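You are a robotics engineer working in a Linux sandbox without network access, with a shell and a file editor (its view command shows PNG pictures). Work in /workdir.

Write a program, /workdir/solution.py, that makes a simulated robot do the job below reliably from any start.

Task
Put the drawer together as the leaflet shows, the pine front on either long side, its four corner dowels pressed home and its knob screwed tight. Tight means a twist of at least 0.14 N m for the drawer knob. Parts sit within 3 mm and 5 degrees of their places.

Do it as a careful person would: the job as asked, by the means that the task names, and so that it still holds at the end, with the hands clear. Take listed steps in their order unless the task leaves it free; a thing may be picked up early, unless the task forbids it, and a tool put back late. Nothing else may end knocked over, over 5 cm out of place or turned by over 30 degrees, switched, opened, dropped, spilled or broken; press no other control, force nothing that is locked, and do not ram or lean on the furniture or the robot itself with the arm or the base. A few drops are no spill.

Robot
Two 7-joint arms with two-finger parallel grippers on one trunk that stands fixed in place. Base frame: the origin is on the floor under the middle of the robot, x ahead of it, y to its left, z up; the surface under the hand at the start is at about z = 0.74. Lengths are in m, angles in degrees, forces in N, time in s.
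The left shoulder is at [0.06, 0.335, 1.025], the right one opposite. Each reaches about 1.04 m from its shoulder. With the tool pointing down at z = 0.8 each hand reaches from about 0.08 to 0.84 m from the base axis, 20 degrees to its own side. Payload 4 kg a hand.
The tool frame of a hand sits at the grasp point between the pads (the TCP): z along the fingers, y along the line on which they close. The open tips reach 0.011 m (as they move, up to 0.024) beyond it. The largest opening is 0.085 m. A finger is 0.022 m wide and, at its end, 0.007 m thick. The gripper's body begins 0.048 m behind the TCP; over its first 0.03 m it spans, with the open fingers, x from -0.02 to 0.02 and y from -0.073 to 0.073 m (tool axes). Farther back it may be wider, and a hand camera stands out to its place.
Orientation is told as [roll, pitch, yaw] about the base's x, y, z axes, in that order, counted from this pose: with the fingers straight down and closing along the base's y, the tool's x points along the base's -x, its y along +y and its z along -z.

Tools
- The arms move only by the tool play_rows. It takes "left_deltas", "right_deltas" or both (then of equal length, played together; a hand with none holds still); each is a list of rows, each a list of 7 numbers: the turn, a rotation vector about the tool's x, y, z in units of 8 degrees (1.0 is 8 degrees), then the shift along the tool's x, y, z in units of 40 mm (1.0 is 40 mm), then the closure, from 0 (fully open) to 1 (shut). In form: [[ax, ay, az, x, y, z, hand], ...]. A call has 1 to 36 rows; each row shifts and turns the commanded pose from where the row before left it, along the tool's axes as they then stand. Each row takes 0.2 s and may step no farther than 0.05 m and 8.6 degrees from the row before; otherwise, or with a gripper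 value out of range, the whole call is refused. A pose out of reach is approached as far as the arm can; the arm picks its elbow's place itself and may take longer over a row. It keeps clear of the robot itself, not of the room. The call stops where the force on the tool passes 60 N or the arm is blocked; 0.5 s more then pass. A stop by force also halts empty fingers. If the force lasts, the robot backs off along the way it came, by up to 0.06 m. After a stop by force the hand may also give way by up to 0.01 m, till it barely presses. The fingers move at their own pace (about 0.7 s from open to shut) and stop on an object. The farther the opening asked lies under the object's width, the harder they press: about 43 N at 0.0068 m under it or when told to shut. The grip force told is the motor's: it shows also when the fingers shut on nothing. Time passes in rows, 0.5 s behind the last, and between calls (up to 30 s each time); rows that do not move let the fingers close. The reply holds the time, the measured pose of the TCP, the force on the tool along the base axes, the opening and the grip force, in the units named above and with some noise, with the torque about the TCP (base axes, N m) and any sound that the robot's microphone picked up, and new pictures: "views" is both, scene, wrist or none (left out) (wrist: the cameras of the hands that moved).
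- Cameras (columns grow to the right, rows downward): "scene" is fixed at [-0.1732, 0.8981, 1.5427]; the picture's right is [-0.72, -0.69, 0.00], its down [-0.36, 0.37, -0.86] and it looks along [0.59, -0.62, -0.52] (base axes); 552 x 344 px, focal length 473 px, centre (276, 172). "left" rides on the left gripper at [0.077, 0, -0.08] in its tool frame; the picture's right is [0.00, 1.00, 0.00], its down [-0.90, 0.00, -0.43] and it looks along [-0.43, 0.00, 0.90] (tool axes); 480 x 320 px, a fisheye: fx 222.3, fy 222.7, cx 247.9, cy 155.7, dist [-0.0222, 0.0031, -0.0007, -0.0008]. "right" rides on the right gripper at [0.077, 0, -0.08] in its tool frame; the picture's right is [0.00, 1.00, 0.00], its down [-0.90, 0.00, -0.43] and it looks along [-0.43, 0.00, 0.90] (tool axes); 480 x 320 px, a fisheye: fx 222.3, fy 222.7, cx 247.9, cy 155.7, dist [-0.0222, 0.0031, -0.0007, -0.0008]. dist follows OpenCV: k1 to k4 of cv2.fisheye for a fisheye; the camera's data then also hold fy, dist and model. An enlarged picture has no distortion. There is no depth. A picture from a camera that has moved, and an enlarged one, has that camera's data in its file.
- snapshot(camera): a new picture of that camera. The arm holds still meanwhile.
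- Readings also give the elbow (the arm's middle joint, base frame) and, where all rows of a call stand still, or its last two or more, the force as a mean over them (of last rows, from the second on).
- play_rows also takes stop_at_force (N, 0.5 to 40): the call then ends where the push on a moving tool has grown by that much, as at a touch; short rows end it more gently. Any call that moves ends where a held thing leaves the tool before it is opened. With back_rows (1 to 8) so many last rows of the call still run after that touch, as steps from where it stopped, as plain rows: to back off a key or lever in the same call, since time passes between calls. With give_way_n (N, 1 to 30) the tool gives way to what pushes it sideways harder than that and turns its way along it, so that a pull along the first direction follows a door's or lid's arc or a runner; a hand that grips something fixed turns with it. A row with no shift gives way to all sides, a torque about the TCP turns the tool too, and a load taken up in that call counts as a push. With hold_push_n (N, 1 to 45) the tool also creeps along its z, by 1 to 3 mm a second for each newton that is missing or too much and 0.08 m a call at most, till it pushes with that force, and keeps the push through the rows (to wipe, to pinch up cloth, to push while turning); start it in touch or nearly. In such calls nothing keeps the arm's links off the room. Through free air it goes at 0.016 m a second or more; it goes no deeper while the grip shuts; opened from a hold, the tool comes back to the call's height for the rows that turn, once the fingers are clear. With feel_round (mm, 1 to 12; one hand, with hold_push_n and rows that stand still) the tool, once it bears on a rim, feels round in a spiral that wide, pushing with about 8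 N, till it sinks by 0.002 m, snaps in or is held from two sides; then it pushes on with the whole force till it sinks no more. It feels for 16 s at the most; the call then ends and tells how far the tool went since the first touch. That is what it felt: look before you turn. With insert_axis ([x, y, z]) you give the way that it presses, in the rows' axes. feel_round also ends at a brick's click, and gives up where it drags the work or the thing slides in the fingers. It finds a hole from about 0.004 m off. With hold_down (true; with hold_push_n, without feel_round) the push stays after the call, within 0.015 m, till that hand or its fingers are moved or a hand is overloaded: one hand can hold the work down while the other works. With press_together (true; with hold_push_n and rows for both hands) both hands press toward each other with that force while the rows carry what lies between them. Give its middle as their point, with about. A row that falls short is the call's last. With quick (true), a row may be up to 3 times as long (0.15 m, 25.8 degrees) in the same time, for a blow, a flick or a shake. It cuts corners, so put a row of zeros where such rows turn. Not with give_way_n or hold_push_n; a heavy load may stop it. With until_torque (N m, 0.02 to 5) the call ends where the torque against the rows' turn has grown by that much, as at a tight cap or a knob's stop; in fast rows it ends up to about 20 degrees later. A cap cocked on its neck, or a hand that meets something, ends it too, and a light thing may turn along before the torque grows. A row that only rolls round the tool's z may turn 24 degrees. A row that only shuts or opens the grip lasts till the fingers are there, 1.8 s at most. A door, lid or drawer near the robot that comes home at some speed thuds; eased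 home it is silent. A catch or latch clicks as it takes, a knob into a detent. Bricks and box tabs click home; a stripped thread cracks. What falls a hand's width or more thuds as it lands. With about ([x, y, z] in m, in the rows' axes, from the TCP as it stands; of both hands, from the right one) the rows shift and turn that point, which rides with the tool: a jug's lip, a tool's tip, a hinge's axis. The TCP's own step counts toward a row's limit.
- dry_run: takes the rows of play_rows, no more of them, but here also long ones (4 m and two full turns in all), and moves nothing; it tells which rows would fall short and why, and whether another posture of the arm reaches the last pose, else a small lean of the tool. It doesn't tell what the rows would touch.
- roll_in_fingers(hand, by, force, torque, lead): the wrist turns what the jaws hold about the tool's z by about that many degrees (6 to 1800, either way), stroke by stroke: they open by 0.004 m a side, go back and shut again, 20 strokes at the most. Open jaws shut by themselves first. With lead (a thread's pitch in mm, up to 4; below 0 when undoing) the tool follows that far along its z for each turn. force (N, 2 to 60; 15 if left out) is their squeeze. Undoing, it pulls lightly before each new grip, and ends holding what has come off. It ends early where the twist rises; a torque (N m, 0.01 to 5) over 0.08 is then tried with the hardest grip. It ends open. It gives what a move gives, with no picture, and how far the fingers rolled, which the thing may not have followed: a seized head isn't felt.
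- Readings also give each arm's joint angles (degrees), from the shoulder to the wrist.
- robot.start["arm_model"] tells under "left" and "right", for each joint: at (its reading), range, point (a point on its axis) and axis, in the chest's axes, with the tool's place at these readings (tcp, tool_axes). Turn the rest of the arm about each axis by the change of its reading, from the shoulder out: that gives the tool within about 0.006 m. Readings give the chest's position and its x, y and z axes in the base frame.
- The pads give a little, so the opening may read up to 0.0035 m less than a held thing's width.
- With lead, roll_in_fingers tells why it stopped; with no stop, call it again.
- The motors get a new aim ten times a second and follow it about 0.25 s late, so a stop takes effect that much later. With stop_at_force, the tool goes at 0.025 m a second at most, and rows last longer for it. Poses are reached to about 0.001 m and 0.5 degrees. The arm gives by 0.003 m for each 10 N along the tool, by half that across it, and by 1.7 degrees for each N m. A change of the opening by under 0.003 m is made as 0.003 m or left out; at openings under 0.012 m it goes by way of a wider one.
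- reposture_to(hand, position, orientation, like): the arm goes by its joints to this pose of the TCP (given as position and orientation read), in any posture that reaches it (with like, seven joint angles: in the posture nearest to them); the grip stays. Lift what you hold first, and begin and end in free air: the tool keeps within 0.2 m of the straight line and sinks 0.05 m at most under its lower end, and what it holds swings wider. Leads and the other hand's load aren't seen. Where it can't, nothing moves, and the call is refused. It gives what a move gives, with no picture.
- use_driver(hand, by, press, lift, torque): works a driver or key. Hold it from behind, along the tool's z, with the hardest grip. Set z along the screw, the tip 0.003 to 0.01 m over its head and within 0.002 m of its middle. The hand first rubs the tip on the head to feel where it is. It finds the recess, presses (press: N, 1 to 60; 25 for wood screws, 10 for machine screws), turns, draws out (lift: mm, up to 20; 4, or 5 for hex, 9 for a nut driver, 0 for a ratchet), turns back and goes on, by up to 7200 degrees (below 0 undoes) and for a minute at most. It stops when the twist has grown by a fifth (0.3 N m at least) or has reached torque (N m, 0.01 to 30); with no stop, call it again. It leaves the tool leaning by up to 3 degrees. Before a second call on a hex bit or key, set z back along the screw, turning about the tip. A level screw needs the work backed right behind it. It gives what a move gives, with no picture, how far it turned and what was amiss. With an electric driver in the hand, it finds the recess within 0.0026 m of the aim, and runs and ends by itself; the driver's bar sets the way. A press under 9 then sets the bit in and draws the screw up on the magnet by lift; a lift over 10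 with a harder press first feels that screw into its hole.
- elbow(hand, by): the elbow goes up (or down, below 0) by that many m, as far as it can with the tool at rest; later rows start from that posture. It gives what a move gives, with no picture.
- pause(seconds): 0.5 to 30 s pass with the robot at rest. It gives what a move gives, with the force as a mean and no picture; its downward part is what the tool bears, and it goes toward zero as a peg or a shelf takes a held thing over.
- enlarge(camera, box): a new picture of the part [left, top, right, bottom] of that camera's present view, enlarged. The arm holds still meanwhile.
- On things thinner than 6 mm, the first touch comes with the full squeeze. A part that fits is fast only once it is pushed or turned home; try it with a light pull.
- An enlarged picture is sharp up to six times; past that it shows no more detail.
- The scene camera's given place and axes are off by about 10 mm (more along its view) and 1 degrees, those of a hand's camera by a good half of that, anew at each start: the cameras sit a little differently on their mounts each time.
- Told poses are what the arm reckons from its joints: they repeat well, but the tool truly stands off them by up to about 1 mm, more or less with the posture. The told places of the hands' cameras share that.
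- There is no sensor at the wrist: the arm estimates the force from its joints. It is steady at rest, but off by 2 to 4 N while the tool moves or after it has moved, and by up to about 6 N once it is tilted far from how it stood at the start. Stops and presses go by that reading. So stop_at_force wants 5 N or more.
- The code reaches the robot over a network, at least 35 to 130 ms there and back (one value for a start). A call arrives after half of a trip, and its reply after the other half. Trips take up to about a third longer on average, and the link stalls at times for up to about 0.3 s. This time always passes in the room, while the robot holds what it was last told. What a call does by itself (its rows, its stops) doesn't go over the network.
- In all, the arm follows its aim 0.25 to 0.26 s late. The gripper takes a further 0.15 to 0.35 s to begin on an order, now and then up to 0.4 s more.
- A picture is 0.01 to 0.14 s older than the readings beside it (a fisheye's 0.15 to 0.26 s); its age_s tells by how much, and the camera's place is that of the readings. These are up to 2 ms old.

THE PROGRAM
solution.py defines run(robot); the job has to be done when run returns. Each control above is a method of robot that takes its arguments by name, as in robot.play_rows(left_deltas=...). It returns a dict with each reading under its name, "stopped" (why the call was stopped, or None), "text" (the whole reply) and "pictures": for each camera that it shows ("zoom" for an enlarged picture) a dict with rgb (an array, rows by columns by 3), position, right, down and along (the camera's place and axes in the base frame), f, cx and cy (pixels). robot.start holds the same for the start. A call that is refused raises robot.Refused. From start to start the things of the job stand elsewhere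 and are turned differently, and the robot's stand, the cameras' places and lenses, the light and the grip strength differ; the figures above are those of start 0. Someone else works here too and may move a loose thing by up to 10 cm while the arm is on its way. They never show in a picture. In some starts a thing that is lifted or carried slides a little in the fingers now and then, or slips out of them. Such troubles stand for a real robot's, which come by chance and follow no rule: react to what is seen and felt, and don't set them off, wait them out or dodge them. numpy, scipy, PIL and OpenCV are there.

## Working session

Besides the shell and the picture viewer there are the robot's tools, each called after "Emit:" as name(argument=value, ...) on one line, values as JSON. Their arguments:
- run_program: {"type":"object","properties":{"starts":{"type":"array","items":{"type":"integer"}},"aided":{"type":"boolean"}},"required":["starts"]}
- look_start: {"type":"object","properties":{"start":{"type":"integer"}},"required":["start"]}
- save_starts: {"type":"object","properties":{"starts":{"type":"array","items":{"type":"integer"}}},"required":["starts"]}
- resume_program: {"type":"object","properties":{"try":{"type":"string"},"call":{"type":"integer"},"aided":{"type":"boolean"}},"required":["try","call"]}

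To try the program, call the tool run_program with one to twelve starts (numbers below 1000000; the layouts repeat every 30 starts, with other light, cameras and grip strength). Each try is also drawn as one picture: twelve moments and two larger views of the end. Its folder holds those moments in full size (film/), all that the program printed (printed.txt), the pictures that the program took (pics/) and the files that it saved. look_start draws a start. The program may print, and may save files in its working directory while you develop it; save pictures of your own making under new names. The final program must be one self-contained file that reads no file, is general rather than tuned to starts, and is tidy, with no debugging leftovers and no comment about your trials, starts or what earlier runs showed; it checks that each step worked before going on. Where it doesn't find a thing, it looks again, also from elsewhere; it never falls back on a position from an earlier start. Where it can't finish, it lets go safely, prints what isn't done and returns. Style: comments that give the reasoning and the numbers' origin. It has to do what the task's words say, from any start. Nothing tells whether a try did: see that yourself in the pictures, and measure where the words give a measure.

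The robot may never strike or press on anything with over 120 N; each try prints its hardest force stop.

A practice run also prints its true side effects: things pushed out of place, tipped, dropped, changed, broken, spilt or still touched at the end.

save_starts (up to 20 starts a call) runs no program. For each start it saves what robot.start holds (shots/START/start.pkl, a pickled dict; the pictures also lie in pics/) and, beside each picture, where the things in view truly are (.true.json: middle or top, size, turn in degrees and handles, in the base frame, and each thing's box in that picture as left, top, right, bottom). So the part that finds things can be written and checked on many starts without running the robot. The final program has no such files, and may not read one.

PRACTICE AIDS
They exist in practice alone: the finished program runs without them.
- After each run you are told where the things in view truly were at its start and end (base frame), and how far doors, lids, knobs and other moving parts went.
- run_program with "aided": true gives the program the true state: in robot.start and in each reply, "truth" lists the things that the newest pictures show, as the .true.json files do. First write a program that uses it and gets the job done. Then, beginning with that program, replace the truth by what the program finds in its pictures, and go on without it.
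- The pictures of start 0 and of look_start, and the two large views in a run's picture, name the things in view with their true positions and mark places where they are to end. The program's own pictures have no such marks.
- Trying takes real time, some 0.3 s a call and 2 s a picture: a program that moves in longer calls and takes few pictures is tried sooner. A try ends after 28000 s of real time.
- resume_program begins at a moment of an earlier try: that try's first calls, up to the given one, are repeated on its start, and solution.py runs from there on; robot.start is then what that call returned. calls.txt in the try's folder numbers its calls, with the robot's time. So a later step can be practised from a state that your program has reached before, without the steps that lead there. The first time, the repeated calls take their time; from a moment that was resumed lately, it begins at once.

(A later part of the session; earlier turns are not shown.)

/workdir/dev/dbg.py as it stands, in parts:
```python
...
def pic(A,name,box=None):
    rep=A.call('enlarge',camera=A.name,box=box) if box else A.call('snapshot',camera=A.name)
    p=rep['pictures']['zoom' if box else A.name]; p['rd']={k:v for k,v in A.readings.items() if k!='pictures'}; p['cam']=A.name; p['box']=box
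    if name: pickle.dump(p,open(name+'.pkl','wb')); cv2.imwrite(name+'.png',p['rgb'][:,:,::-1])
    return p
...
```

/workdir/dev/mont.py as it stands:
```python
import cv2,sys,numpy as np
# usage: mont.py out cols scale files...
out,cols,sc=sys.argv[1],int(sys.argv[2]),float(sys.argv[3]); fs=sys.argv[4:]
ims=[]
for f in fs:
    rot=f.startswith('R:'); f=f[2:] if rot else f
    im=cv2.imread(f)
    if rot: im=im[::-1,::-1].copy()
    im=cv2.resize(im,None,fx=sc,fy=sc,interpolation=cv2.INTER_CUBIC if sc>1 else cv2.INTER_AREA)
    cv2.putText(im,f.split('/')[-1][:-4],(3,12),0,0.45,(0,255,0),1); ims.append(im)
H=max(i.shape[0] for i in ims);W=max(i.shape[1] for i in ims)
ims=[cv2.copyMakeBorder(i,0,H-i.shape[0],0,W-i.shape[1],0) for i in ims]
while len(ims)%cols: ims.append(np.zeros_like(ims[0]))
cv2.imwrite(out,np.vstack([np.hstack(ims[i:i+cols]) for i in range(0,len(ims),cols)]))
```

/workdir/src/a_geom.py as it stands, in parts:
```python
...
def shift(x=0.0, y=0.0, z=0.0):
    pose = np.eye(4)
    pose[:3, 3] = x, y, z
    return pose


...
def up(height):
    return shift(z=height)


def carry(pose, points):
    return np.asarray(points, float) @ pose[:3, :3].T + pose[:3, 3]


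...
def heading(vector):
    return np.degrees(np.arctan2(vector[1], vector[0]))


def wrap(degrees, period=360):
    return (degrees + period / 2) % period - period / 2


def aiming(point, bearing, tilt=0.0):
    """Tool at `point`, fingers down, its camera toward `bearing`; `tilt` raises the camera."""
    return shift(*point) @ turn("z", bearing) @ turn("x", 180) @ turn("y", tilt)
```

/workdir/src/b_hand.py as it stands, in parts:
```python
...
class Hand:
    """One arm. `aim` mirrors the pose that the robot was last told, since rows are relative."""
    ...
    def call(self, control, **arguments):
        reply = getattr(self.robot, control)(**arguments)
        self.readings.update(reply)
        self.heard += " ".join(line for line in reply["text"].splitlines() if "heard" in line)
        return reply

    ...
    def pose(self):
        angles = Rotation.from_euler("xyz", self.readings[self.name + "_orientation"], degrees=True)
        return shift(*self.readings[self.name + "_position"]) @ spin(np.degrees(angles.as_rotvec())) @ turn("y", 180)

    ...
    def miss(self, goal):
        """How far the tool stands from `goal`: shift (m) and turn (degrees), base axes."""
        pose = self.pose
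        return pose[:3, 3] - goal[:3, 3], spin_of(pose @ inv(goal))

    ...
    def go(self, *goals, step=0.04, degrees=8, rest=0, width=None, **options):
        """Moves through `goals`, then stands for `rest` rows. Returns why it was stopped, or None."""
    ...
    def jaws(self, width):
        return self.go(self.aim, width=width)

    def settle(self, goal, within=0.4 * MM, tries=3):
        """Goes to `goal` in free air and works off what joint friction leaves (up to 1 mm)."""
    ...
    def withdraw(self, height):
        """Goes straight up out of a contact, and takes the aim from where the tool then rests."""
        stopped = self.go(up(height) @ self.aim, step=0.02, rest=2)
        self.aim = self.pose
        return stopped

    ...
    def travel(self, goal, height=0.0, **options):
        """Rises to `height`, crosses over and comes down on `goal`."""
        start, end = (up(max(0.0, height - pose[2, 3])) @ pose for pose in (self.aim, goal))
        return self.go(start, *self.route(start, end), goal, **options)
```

```bash
cd /workdir; rm pics/m.png; r=runs/023_start1; cat $r/printed.txt | sed -e 's/er knob/K/;s/r front/F/;s/  */ /g' | awk 'NR<12 || NR>32'; python3 dev/mont.py pics/m.png 4 0.5 $r/k{0,8,16,24,32,40,48,56}.png
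```

```text
[522.01 60.42 787.68]
back 693.0 k [ 0.03 -1.87 0.63] th [-34.32 -0.28 -0.33] F [-3.3 -2.9 1.8] M [ 0.38 -0.29 0.04] w 0.0256 45.3 
turn0 696.8 k [0.62 2.95 0.93] th [35.06 0.33 0.58] F [-6.3 3.5 1.3] M [0.19 0.18 0.09] w 0.0256 45.4 
 [('F', [0.546, 0.06, 0.788], -90.0, 90), ('K', [0.528, 0.06, 0.788], -90.0, 90)]
turn1 707.1 k [ 1. -0.14 -0.62] th [35.07 -0.06 0.2 ] F [-0.8 1.7 2.9] M [ 0.08 -0.05 -0.03] w 0.0256 17.1 
turn2 716.2 k [ 1.09 0.14 -0.24] th [34.77 -0.06 0.32] F [0.1 0. 2.3] M [ 0.32 -0.1 0.21] w 0.0256 17.9 
turn3 725.4 k [ 1.67 -0. -0.23] th [35.01 0.06 0.42] F [-4. 3.9 1.3] M [-0.09 -0.12 -0.14] w 0.0256 18.0 
turn4 734.6 k [ 1.88 -0.15 0.05] th [35.12 0.12 0.08] F [-2.6 2.6 1.3] M [ 0.11 -0.13 0.05] w 0.0253 18.0 
 [('F', [0.546, 0.059, 0.788], -90.0, 90), ('K', [0.529, 0.059, 0.788], -90.0, 90)]
turn5 743.9 k [ 1.78 0.13 -0.17] th [34.76 0.05 0.22] F [-3.1 1.9 2.1] M [0.12 0.08 0.15] w 0.0256 17.2 
turn6 753.1 k [ 1.78 -0.34 -0.15] th [34.94 0.05 0.25] F [-1.3 0.3 1.1] M [ 0.24 -0.18 0.01] w 0.0256 17.4 
turn24 919.2 k [ 4.51 0.23 -0.41] th [34.77 -0.19 0.32] F [0.7 2.8 1.4] M [0.01 0.06 0.06] w 0.0256 17.3 
 [('F', [0.545, 0.059, 0.788], -90.0, 90), ('K', [0.531, 0.059, 0.788], 91.0, 90)]
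turn25 928.9 k [ 4.6 0.11 -0.14] th [34.64 -0.11 0.27] F [ 1.7 -0.9 1.6] M [0.33 0.12 0.3 ] w 0.0256 17.3 
turn26 937.6 k [4.72 0.31 0.29] th [34.77 -0.22 0.23] F [ 2. -0.8 3.3] M [0.3 0.01 0.42] w 0.0256 17.7 
turn27 946.7 k [ 5.19 0.08 -0.22] th [34.65 -0.13 0.66] F [0.9 1.9 0.3] M [ 0.07 -0.22 0.32] w 0.0256 17.3 
turn28 955.7 k [ 5.09 0.25 -0.04] th [34.89 -0.03 0.27] F [ 2.3 -0.7 0.5] M [ 0.22 -0.11 0.32] w 0.0253 16.3 
 [('F', [0.545, 0.059, 0.788], -90.0, 90), ('K', [0.532, 0.059, 0.788], 90.0, 90)]
turn29 964.8 k [ 5.11 0.13 -0.61] th [34.77 -0.19 0.32] F [-0.1 0.7 -1.6] M [ 0.24 -0.23 0.12] w 0.0256 17.6 
 [('F', [0.545, 0.059, 0.788], -90.0, 90), ('K', [0.532, 0.059, 0.788], 91.0, 90)]
turn30 974.3 k [5.16 0.16 0.23] th [34.64 0.08 0.46] F [-2.1 0.6 2.1] M [-0.01 -0.14 0.34] w 0.0256 17.4 
 [('F', [0.545, 0.059, 0.788], -90.0, 90), ('K', [0.532, 0.059, 0.788], -90.0, 90)]
turn31 983.3 k [4.58 1.76 0.16] th [34.77 -0.03 0.42] F [-0.1 4.1 1.5] M [-0.08 0.02 0.36] w 0.0256 17.7 
 [('F', [0.545, 0.059, 0.788], -90.0, 90), ('K', [0.532, 0.059, 0.788], -90.0, 90)]
turn32 993.0 k [ 5.07 1.44 -0.07] th [34.64 0.05 0.37] F [-0.5 4.1 0.6] M [-0.24 -0.26 0.05] w 0.0256 16.6 
 [('F', [0.545, 0.059, 0.788], -90.0, 90), ('K', [0.533, 0.059, 0.788], -90.0, 90)]
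turn33 1003.3 k [ 4.8 1.44 -0.03] th [34.59 -0.13 0.49] F [0.3 6.4 0.1] M [-0.46 0.04 -0.16] w 0.0256 18.2 
 [('F', [0.545, 0.059, 0.788], -90.0, 90), ('K', [0.533, 0.059, 0.788], -90.0, 90)]
turn34 1012.7 k [4.85 1.18 0.33] th [34.64 0.11 0.56] F [-1.8 4.2 1.7] M [-0.14 -0.15 -0.05] w 0.0256 18.1 
 [('F', [0.546, 0.059, 0.788], -90.0, 90), ('K', [0.533, 0.059, 0.788], -90.0, 90)]
turn35 1021.9 k [4.68 1.6 0.11] th [34.33 0.02 0.39] F [-0.4 4. 1. ] M [-0.17 -0.07 0.06] w 0.0256 18.4 
 [('F', [0.546, 0.059, 0.788], -90.0, 90), ('K', [0.533, 0.059, 0.788], -90.0, 90)]
turn36 1031.8 k [ 4.82 1.42 -0.02] th [34.65 -0.22 0.37] F [-0.2 3.6 -0.1] M [-0.17 -0.08 0.16] w 0.0256 17.9 
 [('F', [0.546, 0.059, 0.788], -90.0, 90), ('K', [0.533, 0.059, 0.788], -90.0, 90)]
turn37 1041.6 k [ 4.92 1.23 -0. ] th [34.72 -0.27 0.35] F [-0.3 3.8 1. ] M [-0.26 0.06 0.08] w 0.0256 17.5 
 [('F', [0.546, 0.059, 0.788], -90.0, 90), ('K', [0.533, 0.059, 0.788], -90.0, 90)]
turn38 1051.1 k [ 5. 1.32 -0.15] th [34.52 -0.11 0.42] F [-0.2 4.2 1. ] M [-0.18 0. 0.06] w 0.0256 17.8 
 [('F', [0.546, 0.059, 0.788], -90.0, 90), ('K', [0.533, 0.059, 0.788], -90.0, 90)]
turn39 1061.0 k [ 4.81 1.31 -0.13] th [34.71 -0.17 0.25] F [-0.3 2.8 0.7] M [-0.18 0.07 0.21] w 0.0256 18.0 
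 [('F', [0.546, 0.059, 0.788], -90.0, 90), ('K', [0.533, 0.059, 0.788], -90.0, 90)]
turn40 1070.1 k [ 4.98 1.61 -0.09] th [34.45 0.05 0.34] F [-0.3 4.2 -0.2] M [-0.22 -0.2 -0.06] w 0.0256 17.1 
 [('F', [0.546, 0.059, 0.788], -90.0, 90), ('K', [0.533, 0.059, 0.788], -90.0, 90)]
turn41 1080.2 k [ 4.66 1.23 -0.18] th [34.57 0.1 0.39] F [-1.2 3.9 0.8] M [-0.03 0.01 -0.01] w 0.0256 17.8 
 [('F', [0.546, 0.059, 0.788], -90.0, 90), ('K', [0.533, 0.059, 0.788], -90.0, 90)]
turn42 1089.3 k [ 4.92 1.58 -0.74] th [34.35 -0.25 0.39] F [-1.1 4. 0.4] M [-0.11 -0.18 0.03] w 0.0256 18.0 
 [('F', [0.546, 0.059, 0.788], -90.0, 90), ('K', [0.533, 0.059, 0.788], -90.0, 90)]
turn43 1099.1 k [ 4.96 1.23 -0.09] th [34.75 0.18 0.22] F [-0.9 1.7 0.6] M [ 0.04 -0.25 0.24] w 0.0256 17.6 
 [('F', [0.546, 0.059, 0.788], -90.0, 90), ('K', [0.533, 0.059, 0.788], -90.0, 90)]
turn44 1108.7 k [4.55 1.45 0.02] th [34.57 0.13 0.49] F [-1.6 4.3 1. ] M [-0.19 -0.07 0.02] w 0.0256 17.3 
 [('F', [0.546, 0.059, 0.788], -90.0, 90), ('K', [0.533, 0.059, 0.788], -90.0, 90)]
turn45 1118.1 k [ 5.07 1.6 -0.4 ] th [34.63 0.12 0.17] F [-0.9 2.8 -0.1] M [-0.03 -0.16 0.21] w 0.0256 16.7 
 [('F', [0.546, 0.059, 0.788], -90.0, 90), ('K', [0.533, 0.059, 0.788], -90.0, 90)]
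turn46 1127.7 k [ 4.69 1.32 -0.16] th [34.46 -0.06 0.44] F [-0.7 4.5 0.4] M [-0.16 -0.07 -0.12] w 0.0256 17.5 
 [('F', [0.546, 0.059, 0.788], -90.0, 90), ('K', [0.533, 0.059, 0.788], -90.0, 90)]
turn47 1137.5 k [4.86 0.86 0.23] th [34.64 0.08 0.46] F [-2.2 2.7 3.6] M [-0.1 0.01 0.16] w 0.0256 18.2 
 [('F', [0.546, 0.059, 0.788], -90.0, 90), ('K', [0.533, 0.059, 0.788], -90.0, 90)]
turn48 1146.8 k [4.8 1.19 0.04] th [34.58 -0.09 0.2 ] F [-1. 3.3 1.5] M [-0.11 0.05 0.11] w 0.0256 16.4 
 [('F', [0.546, 0.059, 0.788], -90.0, 91), ('K', [0.533, 0.059, 0.788], -90.0, 91)]
turn49 1156.4 k [ 4.86 1.5 -0.34] th [34.77 0.03 0.61] F [ 1.2 5. -0.3] M [-0.21 -0.11 0.09] w 0.0256 19.7 
 [('F', [0.545, 0.059, 0.788], -90.0, 90), ('K', [0.533, 0.059, 0.788], -90.0, 90)]
turn50 1166.2 k [ 4.89 1.08 -0.29] th [34.33 -0.01 0.29] F [-2.3 3.1 1.4] M [-0.15 -0.13 0.1 ] w 0.0256 16.6 
 [('F', [0.546, 0.059, 0.788], -90.0, 90), ('K', [0.533, 0.059, 0.788], -90.0, 90)]
turn51 1175.5 k [ 4.46 1.33 -0.08] th [34.57 0.1 0.39] F [0.1 3.2 0.2] M [-0.08 -0.05 0.11] w 0.0256 19.3 
 [('F', [0.546, 0.059, 0.788], -90.0, 90), ('K', [0.533, 0.059, 0.788], -90.0, 90)]
turn52 1184.9 k [5.03 0.87 0.26] th [34.47 -0.25 0.25] F [-0.7 3. 0.8] M [-0.11 -0.07 0.13] w 0.0256 16.3 
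 [('F', [0.546, 0.059, 0.788], -90.0, 90), ('K', [0.533, 0.059, 0.788], -90.0, 90)]
turn53 1194.3 k [4.63 2.62 0.36] th [34.02 0.21 0.7 ] F [0. 6.1 1.6] M [-0.56 0.04 0.11] w 0.0253 45.8 
 [('F', [0.545, 0.059, 0.788], -90.0, 90), ('K', [0.533, 0.059, 0.788], -90.0, 90)]
turn54 1204.0 k [4.77 2.82 0.12] th [34.16 -0.03 0.65] F [-3.1 4.8 1. ] M [-0.28 -0.31 0.08] w 0.0253 45.7 
 [('F', [0.545, 0.059, 0.788], -90.0, 90), ('K', [0.533, 0.059, 0.788], -90.0, 90)]
turn55 1214.2 k [4.94 2.92 0.28] th [34.08 0.16 0.67] F [0.7 4.1 1.7] M [-0.38 -0.05 0.34] w 0.0253 46.0 
 [('F', [0.545, 0.059, 0.788], -90.0, 90), ('K', [0.533, 0.059, 0.788], -90.0, 90)]
turn56 1224.3 k [4.84 2.73 0.08] th [34.2 0.19 0.63] F [-1.6 3.2 2.6] M [-0.31 0.01 0.37] w 0.0253 46.1 
 [('F', [0.545, 0.059, 0.788], -90.0, 90), ('K', [0.533, 0.059, 0.788], -90.0, 90)]
turn57 1235.3 k [ 4.43 3.25 -0.32] th [34.2 0.22 0.72] F [-0.2 6.4 1.1] M [-0.44 -0.07 0.12] w 0.0253 45.7 
 [('F', [0.545, 0.059, 0.788], -90.0, 90), ('K', [0.533, 0.059, 0.788], -90.0, 90)]
turn58 1245.5 k [ 4.55 3.13 -0.42] th [33.91 0.08 0.84] F [-0.7 5.5 1.4] M [-0.43 -0.16 0.13] w 0.0253 45.5 
 [('F', [0.545, 0.059, 0.788], -90.0, 90), ('K', [0.533, 0.059, 0.788], -90.0, 90)]
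turn59 1255.7 k [ 4.44 3.15 -0.41] th [34.27 0.16 0.7 ] F [-0.5 5.5 1.4] M [-0.24 -0.15 0.18] w 0.0253 45.7 
 [('F', [0.545, 0.059, 0.788], -90.0, 90), ('K', [0.533, 0.059, 0.788], -90.0, 90)]
```

View /workdir/pics/m.png

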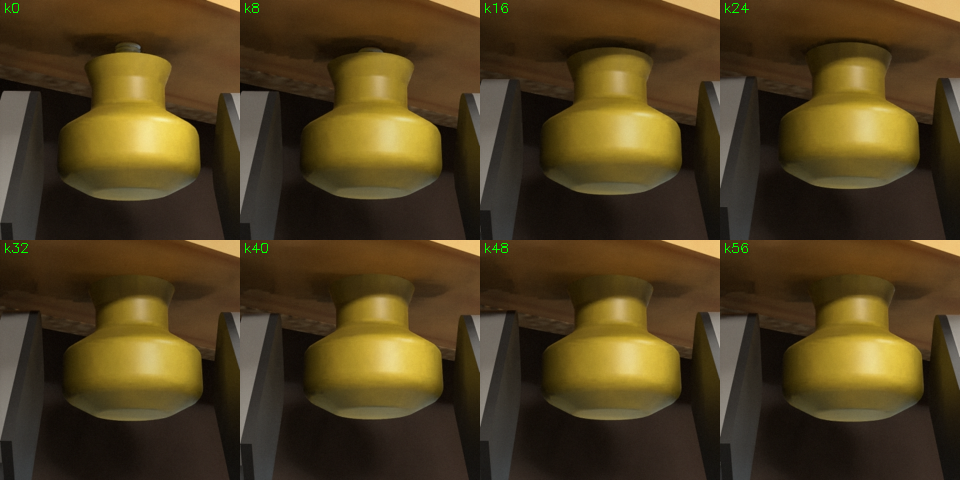

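```bash
cd /workdir; cat > dev/e4.py <<'EOF'
def run(robot):
    last=dict(robot.start); L=Hand(robot,last,'left'); R=Hand(robot,last,'right')
    things={}
    def see(A,cam=None):
        rep=A.call('snapshot',camera=cam or A.name); return rep.get('truth',[])
    def park(A): A.travel(aiming([.36,.42*A.side,1.0],0),width=.085)
    tr=list(robot.start['truth']); 
    park(L); park(R)
    L.travel(aiming([.55,.2,1.05],0,10)); tr+=see(L); park(L)
    R.travel(aiming([.55,-.2,1.05],0,10)); tr+=see(R); park(R)
    P={}
    for t in tr: P[(t['name'],tuple(t['centre']))]=t
    P=list(P.values()); B=[t for t in P if 'board' in t['name']][0]['centre']
    if not any('dowel' in t['name'] for t in P): P+=[dict(name='walnut dowel',centre=[B[0]+a,B[1]+b,.7805],yaw=0,tilt=0,size=[.006,.006,.043]) for a in (.045,.095) for b in (.174,.212)]
    def near(ts,name,c):
        ts=[t for t in ts if t['name']==name]
        return min(ts,key=lambda t:norm(np.array(t['centre'])-c)) if ts else None
    cur=None; n=0
    for key in ('side','back','front','dowel','long','short','trough','knob'):
      for t in [t for t in P if key in t['name']]:
        n+=1; c=np.array(t['centre']); A=L if c[1]>B[1] else R
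        if cur is not None and cur is not A: park(cur)
        cur=A
        def grip(t):
            c=np.array(t['centre']); b=t['yaw']+(90 if key in('side','short') else 0)
            if key in('knob','dowel'): b=0
            b=wrap(b-heading(c-A.shoulder),180)+heading(c-A.shoulder)
            d={'side':.024,'back':.024,'front':.003,'dowel':.03,'long':.022,'short':.012,'trough':.023,'knob':.013}[key]
            return aiming(c+[0,0,d],b,0 if key=='front' else 25)@shift(-.06 if key=='front' else 0)
        w={'front':.066,'trough':.055,'knob':.04,'side':.028,'back':.028}.get(key,.022)
        G=grip(t); A.travel(up(.06)@G,.92,width=w)
        for k in range(2):
            u=near(see(A),t['name'],c)
            if u is None: print(n,key,'not seen')
            elif norm(np.array(u['centre'])-c)>.003:
                print(n,key,'MOVED',k,A.readings['clock'],t['centre'],t['yaw'],'->',u['centre'],u['yaw'],u['tilt']); pic(A,f'mv{n}'); t=u; c=np.array(t['centre']); G=grip(t); A.travel(up(.06)@G,.88)
            else: break
        s=A.go(G,step=.01,stop_at_force=12)
        if s: print(n,key,'down stop',A.miss(G)[0]*1e3)
        A.jaws(0); t0=A.readings['clock']; w0=A.width; H=inv(A.pose)@shift(*c)
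        if w0<.002: print(n,key,'MISSED',near(see(A),t['name'],c)); pic(A,f'ms{n}'); A.jaws(w); A.withdraw(.1); continue
        D=up(.07)@G; D[:2,3]=B[0]-.07,B[1]; bad=False
        for j,goal in enumerate((up(.10)@G,D,D,up(.10)@G,up(.05)@G)):
            s=A.go(goal,rest=15 if j==2 else 0,step=.02)
            if s or j in(1,4):
                e=(A.pose@H)[:3,3]; u=near(see(A),t['name'],e)
                off=None if u is None else (inv(A.pose)[:3,:3]@(np.array(u['centre'])-e))*1e3
                if s or (off is not None and abs(off).max()>1.5) or (u and abs(u['tilt']-t['tilt'])>1):
                    print(n,key,'SLIP leg',j,'dt',round(A.readings['clock']-t0,1),'tcp',A.pose[:3,3],'off',off,u and (u['centre'],u['yaw'],u['tilt']),'w',A.width,s,A.heard); A.heard=''; pic(A,f'sl{n}_{j}')
                    if off is not None: H=inv(A.pose)@shift(*u['centre'])
                if s: bad=True; break
        if not bad:
            G2=shift(*c-carry(G@H,[0,0,0]))@G
            A.settle(up(.025)@G2); s=A.go(G2,step=.004,stop_at_force=8)
        A.jaws(w); A.withdraw(.08)
    print('done',n)
EOF
cat src/a_geom.py src/b_hand.py dev/dbg.py dev/e4.py > solution.py
```

```text
(no output)
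```

Emit:
run_program(starts=[0,2,3,4,5,6,7,8], aided=true)

```text
start 0: the program crashed; ended at 22 s after 8 calls; force stops 0; side effects: none; picture: runs/024_start0/film.png
truly, at the start (base frame, m): drawer side middle [0.75, 0.375, 0.782], turned -90.0 degrees; drawer side middle [0.75, 0.327, 0.782], turned 90.0 degrees; drawer back middle [0.67, -0.18, 0.782], turned 0.0 degrees; pine drawer front middle [0.67, -0.25, 0.779], turned 0.0 degrees; long divider middle [0.67, -0.1, 0.78], turned 0.0 degrees; long divider middle [0.67, -0.138, 0.78], turned 0.0 degrees; short divider middle [0.585, 0.375, 0.78], turned -90.0 degrees; short divider middle [0.585, 0.337, 0.78], turned -90.0 degrees; short divider middle [0.585, 0.299, 0.78], turned -90.0 degrees; short divider middle [0.585, 0.261, 0.78], turned -90.0 degrees; pencil trough middle [0.765, 0.06, 0.764], turned -90.0 degrees; drawer knob middle [0.545, 0.22, 0.767], turned -90.0 degrees; walnut dowel middle [0.715, 0.272, 0.78], turned -90.0 degrees; walnut dowel middle [0.765, 0.272, 0.78], turned -90.0 degrees; walnut dowel middle [0.715, 0.234, 0.78], turned -90.0 degrees; walnut dowel middle [0.765, 0.234, 0.78], turned -90.0 degrees
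truly, at the end (base frame, m): drawer side middle [0.75, 0.375, 0.782], turned -90.0 degrees; drawer side middle [0.75, 0.327, 0.782], turned 90.0 degrees; drawer back middle [0.67, -0.18, 0.782], turned 0.0 degrees; pine drawer front middle [0.67, -0.25, 0.779], turned 0.0 degrees; long divider middle [0.67, -0.1, 0.78], turned 0.0 degrees; long divider middle [0.67, -0.138, 0.78], turned 0.0 degrees; short divider middle [0.585, 0.375, 0.78], turned -90.0 degrees; short divider middle [0.585, 0.337, 0.78], turned -90.0 degrees; short divider middle [0.585, 0.299, 0.78], turned -90.0 degrees; short divider middle [0.585, 0.261, 0.78], turned -90.0 degrees; pencil trough middle [0.765, 0.06, 0.764], turned -90.0 degrees; drawer knob middle [0.545, 0.22, 0.767], turned -90.0 degrees; walnut dowel middle [0.715, 0.272, 0.78], turned -90.0 degrees; walnut dowel middle [0.765, 0.272, 0.78], turned -90.0 degrees; walnut dowel middle [0.765, 0.234, 0.78], turned -90.0 degrees
Traceback (most recent call last):
  File "solution.py", line 212, in run
    P=list(P.values()); B=[t for t in P if 'board' in t['name']][0]['centre']
                          ~~~~~~~~~~~~~~~~~~~~~~~~~~~~~~~~~~~~~~^^^
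IndexError: list index out of range

start 2: the program crashed; ended at 22 s after 8 calls; force stops 0; side effects: none; picture: runs/024_start2/film.png
truly, at the start (base frame, m): drawer side middle [0.75, 0.275, 0.782], turned -90.0 degrees; drawer side middle [0.75, 0.227, 0.782], turned 90.0 degrees; drawer back middle [0.67, -0.28, 0.782], turned 0.0 degrees; pine drawer front middle [0.67, -0.35, 0.779], turned 0.0 degrees; long divider middle [0.67, -0.2, 0.78], turned 0.0 degrees; long divider middle [0.67, -0.238, 0.78], turned 0.0 degrees; short divider middle [0.585, 0.275, 0.78], turned -90.0 degrees; short divider middle [0.585, 0.237, 0.78], turned -90.0 degrees; short divider middle [0.585, 0.199, 0.78], turned -90.0 degrees; short divider middle [0.585, 0.161, 0.78], turned -90.0 degrees; pencil trough middle [0.725, -0.011, 0.764], turned -89.0 degrees; drawer knob middle [0.545, 0.12, 0.767], turned -90.0 degrees; walnut dowel middle [0.715, 0.172, 0.78], turned -90.0 degrees; walnut dowel middle [0.765, 0.172, 0.78], turned -90.0 degrees; walnut dowel middle [0.715, 0.134, 0.78], turned -90.0 degrees; walnut dowel middle [0.765, 0.134, 0.78], turned -90.0 degrees
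truly, at the end (base frame, m): drawer side middle [0.75, 0.275, 0.782], turned -90.0 degrees; drawer side middle [0.75, 0.227, 0.782], turned 90.0 degrees; drawer back middle [0.67, -0.28, 0.782], turned 0.0 degrees; pine drawer front middle [0.67, -0.35, 0.779], turned 0.0 degrees; long divider middle [0.67, -0.2, 0.78], turned 0.0 degrees; long divider middle [0.67, -0.238, 0.78], turned 0.0 degrees; short divider middle [0.585, 0.275, 0.78], turned -90.0 degrees; short divider middle [0.585, 0.237, 0.78], turned -90.0 degrees; short divider middle [0.585, 0.199, 0.78], turned -90.0 degrees; short divider middle [0.585, 0.161, 0.78], turned -90.0 degrees; pencil trough middle [0.725, -0.011, 0.764], turned -89.0 degrees; drawer knob middle [0.545, 0.12, 0.767], turned -90.0 degrees; walnut dowel middle [0.765, 0.172, 0.78], turned -90.0 degrees; walnut dowel middle [0.765, 0.134, 0.78], turned -90.0 degrees
Traceback (most recent call last):
  File "solution.py", line 212, in run
    P=list(P.values()); B=[t for t in P if 'board' in t['name']][0]['centre']
                          ~~~~~~~~~~~~~~~~~~~~~~~~~~~~~~~~~~~~~~^^^
IndexError: list index out of range

start 3: the program crashed; ended at 23 s after 8 calls; force stops 0; side effects: none; picture: runs/024_start3/film.png
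truly, at the start (base frame, m): drawer side middle [0.75, 0.275, 0.782], turned -90.0 degrees; drawer side middle [0.75, 0.227, 0.782], turned 90.0 degrees; drawer back middle [0.67, -0.28, 0.782], turned 0.0 degrees; pine drawer front middle [0.67, -0.35, 0.779], turned 0.0 degrees; long divider middle [0.67, -0.2, 0.78], turned 0.0 degrees; long divider middle [0.67, -0.238, 0.78], turned 0.0 degrees; short divider middle [0.585, 0.275, 0.78], turned -90.0 degrees; short divider middle [0.585, 0.237, 0.78], turned -90.0 degrees; short divider middle [0.585, 0.199, 0.78], turned -90.0 degrees; short divider middle [0.585, 0.161, 0.78], turned -90.0 degrees; pencil trough middle [0.765, -0.04, 0.764], turned -90.0 degrees; drawer knob middle [0.545, 0.12, 0.767], turned -90.0 degrees; walnut dowel middle [0.715, 0.172, 0.78], turned -90.0 degrees; walnut dowel middle [0.765, 0.172, 0.78], turned -90.0 degrees; walnut dowel middle [0.715, 0.134, 0.78], turned -90.0 degrees; walnut dowel middle [0.765, 0.134, 0.78], turned -90.0 degrees
truly, at the end (base frame, m): drawer side middle [0.75, 0.275, 0.782], turned -90.0 degrees; drawer side middle [0.75, 0.227, 0.782], turned 90.0 degrees; drawer back middle [0.67, -0.28, 0.782], turned 0.0 degrees; pine drawer front middle [0.67, -0.35, 0.779], turned 0.0 degrees; long divider middle [0.67, -0.2, 0.78], turned 0.0 degrees; long divider middle [0.67, -0.238, 0.78], turned 0.0 degrees; short divider middle [0.585, 0.275, 0.78], turned -90.0 degrees; short divider middle [0.585, 0.237, 0.78], turned -90.0 degrees; short divider middle [0.585, 0.199, 0.78], turned -90.0 degrees; short divider middle [0.585, 0.161, 0.78], turned -90.0 degrees; pencil trough middle [0.765, -0.04, 0.764], turned -90.0 degrees; drawer knob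 middle [0.545, 0.12, 0.767], turned -90.0 degrees; walnut dowel middle [0.765, 0.172, 0.78], turned -90.0 degrees; walnut dowel middle [0.765, 0.134, 0.78], turned -90.0 degrees
Traceback (most recent call last):
  File "solution.py", line 212, in run
    P=list(P.values()); B=[t for t in P if 'board' in t['name']][0]['centre']
                          ~~~~~~~~~~~~~~~~~~~~~~~~~~~~~~~~~~~~~~^^^
IndexError: list index out of range

start 4: the program ran to its end; ended at 514 s after 310 calls; force stops 0; side effects: none; picture: runs/024_start4/film.png
truly, at the start (base frame, m): drawer side middle [0.7, 0.375, 0.782], turned -90.0 degrees; drawer side middle [0.7, 0.327, 0.782], turned 90.0 degrees; drawer back middle [0.62, -0.18, 0.782], turned 0.0 degrees; pine drawer front middle [0.62, -0.25, 0.779], turned 0.0 degrees; long divider middle [0.62, -0.1, 0.78], turned 0.0 degrees; long divider middle [0.62, -0.138, 0.78], turned 0.0 degrees; short divider middle [0.535, 0.375, 0.78], turned -90.0 degrees; short divider middle [0.535, 0.337, 0.78], turned -90.0 degrees; short divider middle [0.535, 0.299, 0.78], turned -90.0 degrees; short divider middle [0.535, 0.261, 0.78], turned -90.0 degrees; pencil trough middle [0.715, 0.06, 0.764], turned -90.0 degrees; drawer knob middle [0.53, 0.22, 0.767], turned 130.0 degrees; walnut dowel middle [0.665, 0.272, 0.78], turned -90.0 degrees; drawer bottom middle [0.565, 0.06, 0.764], turned -90.0 degrees; drawer board middle [0.62, 0.06, 0.756], turned -90.0 degrees
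truly, at the end (base frame, m): drawer side middle [0.699, 0.376, 0.782], turned -90.0 degrees; drawer side middle [0.7, 0.329, 0.782], turned 90.0 degrees; drawer back middle [0.619, -0.178, 0.782], turned 0.0 degrees; pine drawer front middle [0.62, -0.251, 0.779], turned 1.0 degrees; long divider middle [0.619, -0.097, 0.78], turned 0.0 degrees; long divider middle [0.62, -0.12, 0.783], turned 0.0 degrees; short divider middle [0.534, 0.377, 0.78], turned -90.0 degrees; short divider middle [0.535, 0.34, 0.78], turned -90.0 degrees; short divider middle [0.535, 0.303, 0.78], turned -90.0 degrees; short divider middle [0.535, 0.28, 0.783], turned -90.0 degrees; pencil trough middle [0.715, 0.059, 0.764], turned -90.0 degrees; drawer knob middle [0.529, 0.22, 0.767], turned 129.0 degrees; walnut dowel middle [0.666, 0.271, 0.794], turned -88.0 degrees; walnut dowel middle [0.666, 0.296, 0.758], turned 78.0 degrees; walnut dowel middle [0.664, 0.236, 0.78], turned -87.0 degrees; walnut dowel middle [0.714, 0.236, 0.78], turned -102.0 degrees
3 back SLIP leg 4 dt 12.9 tcp [ 0.62 -0.18  0.86] off [-3.06  0.32  5.52] ([0.62, -0.181, 0.826], 0.0, 2) w 0.0119 None 
4 front SLIP leg 1 dt 6.0 tcp [0.55 0.06 0.85] off [ 1.26 -0.82  8.98] ([0.61, 0.061, 0.84], 1.0, 4) w 0.0479 None 
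4 front SLIP leg 4 dt 14.9 tcp [ 0.56 -0.25  0.83] off [-1.18 -0.39 -0.2 ] ([0.62, -0.249, 0.82], 1.0, 4) w 0.0479 None 
5 dowel SLIP leg 1 dt 4.8 tcp [0.55 0.06 0.88] off [-0.7 -2.2 -1.2] ([0.55, 0.06, 0.851], -88.0, 0) w 0.0059 None 
6 dowel SLIP leg 1 dt 5.1 tcp [0.55 0.06 0.88] off [-0.56 -1.59 -0.59] ([0.549, 0.06, 0.852], -91.0, 1) w 0.0059 None 
7 dowel SLIP leg 1 dt 4.4 tcp [0.55 0.06 0.88] off [-0.46 -1.59 -0.66] ([0.55, 0.06, 0.85], -86.0, 0) w 0.0059 None 
8 dowel SLIP leg 4 dt 12.9 tcp [0.72 0.23 0.86] off [ 0.41 -1.69 -1.69] ([0.715, 0.234, 0.832], -93.0, 1) w 0.0059 None 
9 long MOVED 0 271.6 [0.62, -0.1, 0.78] 0.0 -> [0.618, -0.097, 0.78] 0.0 0
10 long SLIP leg 1 dt 4.4 tcp [0.55 0.06 0.87] off [-1.32 -2.14 -0.71] ([0.548, 0.061, 0.849], 0.0, 0) w 0.0059 None 
11 short MOVED 0 333.2 [0.535, 0.375, 0.78] -90.0 -> [0.535, 0.378, 0.78] -90.0 0
12 short MOVED 0 364.9 [0.535, 0.337, 0.78] -90.0 -> [0.535, 0.34, 0.78] -90.0 0
13 short MOVED 0 396.0 [0.535, 0.299, 0.78] -90.0 -> [0.535, 0.302, 0.78] -90.0 0
14 short SLIP leg 1 dt 4.4 tcp [0.55 0.06 0.86] off [ 0.75 -2.2  -0.2 ] ([0.551, 0.06, 0.85], -90.0, 0) w 0.0059 None 
15 trough SLIP leg 1 dt 4.2 tcp [0.55 0.06 0.86] off [ 2.17 -0.21  1.35] ([0.55, 0.062, 0.834], -90.0, 0) w 0.0367 None 
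done 16

start 5: the program crashed; ended at 22 s after 8 calls; force stops 0; side effects: none; picture: runs/024_start5/film.png
truly, at the start (base frame, m): drawer side middle [0.75, 0.325, 0.782], turned -90.0 degrees; drawer side middle [0.75, 0.277, 0.782], turned 90.0 degrees; drawer back middle [0.67, -0.23, 0.782], turned 0.0 degrees; pine drawer front middle [0.67, -0.3, 0.779], turned 0.0 degrees; long divider middle [0.67, -0.15, 0.78], turned 0.0 degrees; long divider middle [0.67, -0.188, 0.78], turned 0.0 degrees; short divider middle [0.585, 0.325, 0.78], turned -90.0 degrees; short divider middle [0.585, 0.287, 0.78], turned -90.0 degrees; short divider middle [0.585, 0.249, 0.78], turned -90.0 degrees; short divider middle [0.585, 0.211, 0.78], turned -90.0 degrees; pencil trough middle [0.762, 0.03, 0.764], turned 71.0 degrees; drawer knob middle [0.533, 0.158, 0.767], turned -109.0 degrees; walnut dowel middle [0.715, 0.222, 0.78], turned -90.0 degrees; walnut dowel middle [0.715, 0.184, 0.78], turned -90.0 degrees; walnut dowel middle [0.765, 0.184, 0.78], turned -90.0 degrees; drawer bottom middle [0.615, 0.01, 0.764], turned -90.0 degrees
truly, at the end (base frame, m): drawer side middle [0.75, 0.325, 0.782], turned -90.0 degrees; drawer side middle [0.75, 0.277, 0.782], turned 90.0 degrees; drawer back middle [0.67, -0.23, 0.782], turned 0.0 degrees; pine drawer front middle [0.67, -0.3, 0.779], turned 0.0 degrees; long divider middle [0.67, -0.15, 0.78], turned 0.0 degrees; long divider middle [0.67, -0.188, 0.78], turned 0.0 degrees; short divider middle [0.585, 0.325, 0.78], turned -90.0 degrees; short divider middle [0.585, 0.287, 0.78], turned -90.0 degrees; short divider middle [0.585, 0.249, 0.78], turned -90.0 degrees; short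 divider middle [0.585, 0.211, 0.78], turned -90.0 degrees; pencil trough middle [0.762, 0.03, 0.764], turned 71.0 degrees; drawer knob middle [0.533, 0.158, 0.767], turned -109.0 degrees; walnut dowel middle [0.765, 0.222, 0.78], turned -90.0 degrees; walnut dowel middle [0.765, 0.184, 0.78], turned -90.0 degrees
Traceback (most recent call last):
  File "solution.py", line 212, in run
    P=list(P.values()); B=[t for t in P if 'board' in t['name']][0]['centre']
                          ~~~~~~~~~~~~~~~~~~~~~~~~~~~~~~~~~~~~~~^^^
IndexError: list index out of range

start 6: the program ran to its end; ended at 511 s after 313 calls; force stops 0; side effects: none; picture: runs/024_start6/film.png
truly, at the start (base frame, m): drawer side middle [0.75, 0.325, 0.782], turned -90.0 degrees; drawer side middle [0.75, 0.277, 0.782], turned 90.0 degrees; drawer back middle [0.67, -0.23, 0.782], turned 0.0 degrees; pine drawer front middle [0.67, -0.3, 0.779], turned 0.0 degrees; long divider middle [0.67, -0.15, 0.78], turned 0.0 degrees; long divider middle [0.67, -0.188, 0.78], turned 0.0 degrees; short divider middle [0.585, 0.325, 0.78], turned -90.0 degrees; short divider middle [0.585, 0.287, 0.78], turned -90.0 degrees; short divider middle [0.585, 0.249, 0.78], turned -90.0 degrees; short divider middle [0.585, 0.211, 0.78], turned -90.0 degrees; pencil trough middle [0.796, 0.04, 0.764], turned 93.0 degrees; drawer knob middle [0.545, 0.17, 0.767], turned -90.0 degrees; walnut dowel middle [0.715, 0.222, 0.78], turned -90.0 degrees; drawer bottom middle [0.615, 0.01, 0.764], turned -90.0 degrees; drawer board middle [0.67, 0.01, 0.756], turned -90.0 degrees
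truly, at the end (base frame, m): drawer side middle [0.75, 0.328, 0.782], turned -90.0 degrees; drawer side middle [0.749, 0.28, 0.782], turned 90.0 degrees; drawer back middle [0.666, -0.226, 0.782], turned 0.0 degrees; pine drawer front middle [0.67, -0.3, 0.779], turned 0.0 degrees; long divider middle [0.667, -0.146, 0.78], turned 0.0 degrees; long divider middle [0.668, -0.184, 0.78], turned 0.0 degrees; short divider middle [0.585, 0.329, 0.78], turned -90.0 degrees; short divider middle [0.589, 0.291, 0.78], turned -90.0 degrees; short divider middle [0.584, 0.254, 0.78], turned -90.0 degrees; short divider middle [0.584, 0.215, 0.78], turned -90.0 degrees; pencil trough middle [0.795, 0.044, 0.764], turned 93.0 degrees; drawer knob middle [0.545, 0.176, 0.767], turned -90.0 degrees; walnut dowel middle [0.714, 0.226, 0.78], turned -111.0 degrees; walnut dowel middle [0.764, 0.225, 0.78], turned -90.0 degrees; walnut dowel middle [0.714, 0.188, 0.78], turned -89.0 degrees; walnut dowel middle [0.764, 0.188, 0.78], turned -89.0 degrees
4 front SLIP leg 1 dt 5.9 tcp [0.6  0.01 0.85] off [ 1.22 -0.17 10.99] ([0.662, 0.01, 0.838], 0.0, 4) w 0.048 None 
4 front SLIP leg 4 dt 15.1 tcp [ 0.61 -0.3   0.83] off [-0.08 -1.08 -0.31] ([0.671, -0.299, 0.818], 0.0, 4) w 0.048 None 
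5 dowel MOVED 0 158.8 [0.715, 0.222, 0.78] -90.0 -> [0.714, 0.226, 0.78] -90.0 0
6 dowel MOVED 0 189.4 [0.765, 0.222, 0.78] -90.0 -> [0.764, 0.225, 0.78] -90.0 0
7 dowel MOVED 0 218.2 [0.765, 0.184, 0.78] -90.0 -> [0.764, 0.188, 0.78] -90.0 0
8 dowel MOVED 0 248.9 [0.715, 0.184, 0.78] -90.0 -> [0.714, 0.188, 0.78] -90.0 0
9 long MOVED 0 282.2 [0.67, -0.15, 0.78] 0.0 -> [0.667, -0.146, 0.78] 0.0 0
10 long MOVED 0 311.9 [0.67, -0.188, 0.78] 0.0 -> [0.667, -0.184, 0.78] 0.0 0
11 short MOVED 0 349.6 [0.585, 0.325, 0.78] -90.0 -> [0.585, 0.329, 0.78] -90.0 0
12 short MOVED 0 379.7 [0.585, 0.287, 0.78] -90.0 -> [0.585, 0.291, 0.78] -90.0 0
13 short MOVED 0 411.2 [0.585, 0.249, 0.78] -90.0 -> [0.584, 0.254, 0.78] -90.0 0
14 short MOVED 0 441.0 [0.585, 0.211, 0.78] -90.0 -> [0.584, 0.216, 0.78] -90.0 0
15 trough MOVED 0 471.4 [0.796, 0.04, 0.764] 93.0 -> [0.795, 0.044, 0.764] 93.0 0
15 trough MISSED {'name': 'pencil trough', 'centre': [0.795, 0.044, 0.764], 'size': [0.203, 0.037, 0.018], 'yaw': 93.0, 'tilt': 0, 'foot_top_z': [0.755, 0.773]}
16 knob MOVED 0 485.1 [0.545, 0.17, 0.767] -90.0 -> [0.545, 0.175, 0.767] -90.0 0
16 knob down stop [ 0.3 -1.5 11.1]
done 16

start 7: the program crashed; ended at 22 s after 8 calls; force stops 0; side effects: none; picture: runs/024_start7/film.png
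truly, at the start (base frame, m): drawer side middle [0.7, 0.275, 0.782], turned -90.0 degrees; drawer side middle [0.7, 0.227, 0.782], turned 90.0 degrees; drawer back middle [0.62, -0.28, 0.782], turned 0.0 degrees; pine drawer front middle [0.62, -0.35, 0.779], turned 0.0 degrees; long divider middle [0.62, -0.2, 0.78], turned 0.0 degrees; long divider middle [0.62, -0.238, 0.78], turned 0.0 degrees; short divider middle [0.535, 0.275, 0.78], turned -90.0 degrees; short divider middle [0.535, 0.237, 0.78], turned -90.0 degrees; short divider middle [0.535, 0.199, 0.78], turned -90.0 degrees; short divider middle [0.535, 0.161, 0.78], turned -90.0 degrees; pencil trough middle [0.705, -0.031, 0.764], turned 77.0 degrees; drawer knob middle [0.549, 0.113, 0.767], turned 63.0 degrees; walnut dowel middle [0.665, 0.172, 0.78], turned -90.0 degrees; walnut dowel middle [0.715, 0.172, 0.78], turned -90.0 degrees; walnut dowel middle [0.665, 0.134, 0.78], turned -90.0 degrees; drawer bottom middle [0.565, -0.04, 0.764], turned -90.0 degrees
truly, at the end (base frame, m): drawer side middle [0.7, 0.275, 0.782], turned -90.0 degrees; drawer side middle [0.7, 0.227, 0.782], turned 90.0 degrees; drawer back middle [0.62, -0.28, 0.782], turned 0.0 degrees; pine drawer front middle [0.62, -0.35, 0.779], turned 0.0 degrees; long divider middle [0.62, -0.2, 0.78], turned 0.0 degrees; long divider middle [0.62, -0.238, 0.78], turned 0.0 degrees; short divider middle [0.535, 0.275, 0.78], turned -90.0 degrees; short divider middle [0.535, 0.237, 0.78], turned -90.0 degrees; short divider middle [0.535, 0.199, 0.78], turned -90.0 degrees; short divider middle [0.535, 0.161, 0.78], turned -90.0 degrees; pencil trough middle [0.705, -0.031, 0.764], turned 77.0 degrees; drawer knob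 middle [0.549, 0.113, 0.767], turned 63.0 degrees
Traceback (most recent call last):
  File "solution.py", line 212, in run
    P=list(P.values()); B=[t for t in P if 'board' in t['name']][0]['centre']
                          ~~~~~~~~~~~~~~~~~~~~~~~~~~~~~~~~~~~~~~^^^
IndexError: list index out of range

start 8: the program crashed; ended at 22 s after 8 calls; force stops 0; side effects: none; picture: runs/024_start8/film.png
truly, at the start (base frame, m): drawer side middle [0.75, 0.375, 0.782], turned -90.0 degrees; drawer side middle [0.75, 0.327, 0.782], turned 90.0 degrees; drawer back middle [0.67, -0.18, 0.782], turned 0.0 degrees; pine drawer front middle [0.67, -0.25, 0.779], turned 0.0 degrees; long divider middle [0.67, -0.1, 0.78], turned 0.0 degrees; long divider middle [0.67, -0.138, 0.78], turned 0.0 degrees; short divider middle [0.585, 0.375, 0.78], turned -90.0 degrees; short divider middle [0.585, 0.337, 0.78], turned -90.0 degrees; short divider middle [0.585, 0.299, 0.78], turned -90.0 degrees; short divider middle [0.585, 0.261, 0.78], turned -90.0 degrees; pencil trough middle [0.765, 0.06, 0.764], turned -90.0 degrees; drawer knob middle [0.53, 0.212, 0.767], turned -57.0 degrees; walnut dowel middle [0.715, 0.272, 0.78], turned -90.0 degrees; walnut dowel middle [0.765, 0.272, 0.78], turned -90.0 degrees; walnut dowel middle [0.715, 0.234, 0.78], turned -90.0 degrees; walnut dowel middle [0.765, 0.234, 0.78], turned -90.0 degrees
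truly, at the end (base frame, m): drawer side middle [0.75, 0.375, 0.782], turned -90.0 degrees; drawer side middle [0.75, 0.327, 0.782], turned 90.0 degrees; drawer back middle [0.67, -0.18, 0.782], turned 0.0 degrees; pine drawer front middle [0.67, -0.25, 0.779], turned 0.0 degrees; long divider middle [0.67, -0.1, 0.78], turned 0.0 degrees; long divider middle [0.67, -0.138, 0.78], turned 0.0 degrees; short divider middle [0.585, 0.375, 0.78], turned -90.0 degrees; short divider middle [0.585, 0.337, 0.78], turned -90.0 degrees; short divider middle [0.585, 0.299, 0.78], turned -90.0 degrees; short divider middle [0.585, 0.261, 0.78], turned -90.0 degrees; pencil trough middle [0.765, 0.06, 0.764], turned -90.0 degrees; drawer knob middle [0.53, 0.212, 0.767], turned -57.0 degrees; walnut dowel middle [0.715, 0.272, 0.78], turned -90.0 degrees; walnut dowel middle [0.765, 0.272, 0.78], turned -90.0 degrees; walnut dowel middle [0.765, 0.234, 0.78], turned -90.0 degrees
Traceback (most recent call last):
  File "solution.py", line 212, in run
    P=list(P.values()); B=[t for t in P if 'board' in t['name']][0]['centre']
                          ~~~~~~~~~~~~~~~~~~~~~~~~~~~~~~~~~~~~~~^^^
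IndexError: list index out of range
```

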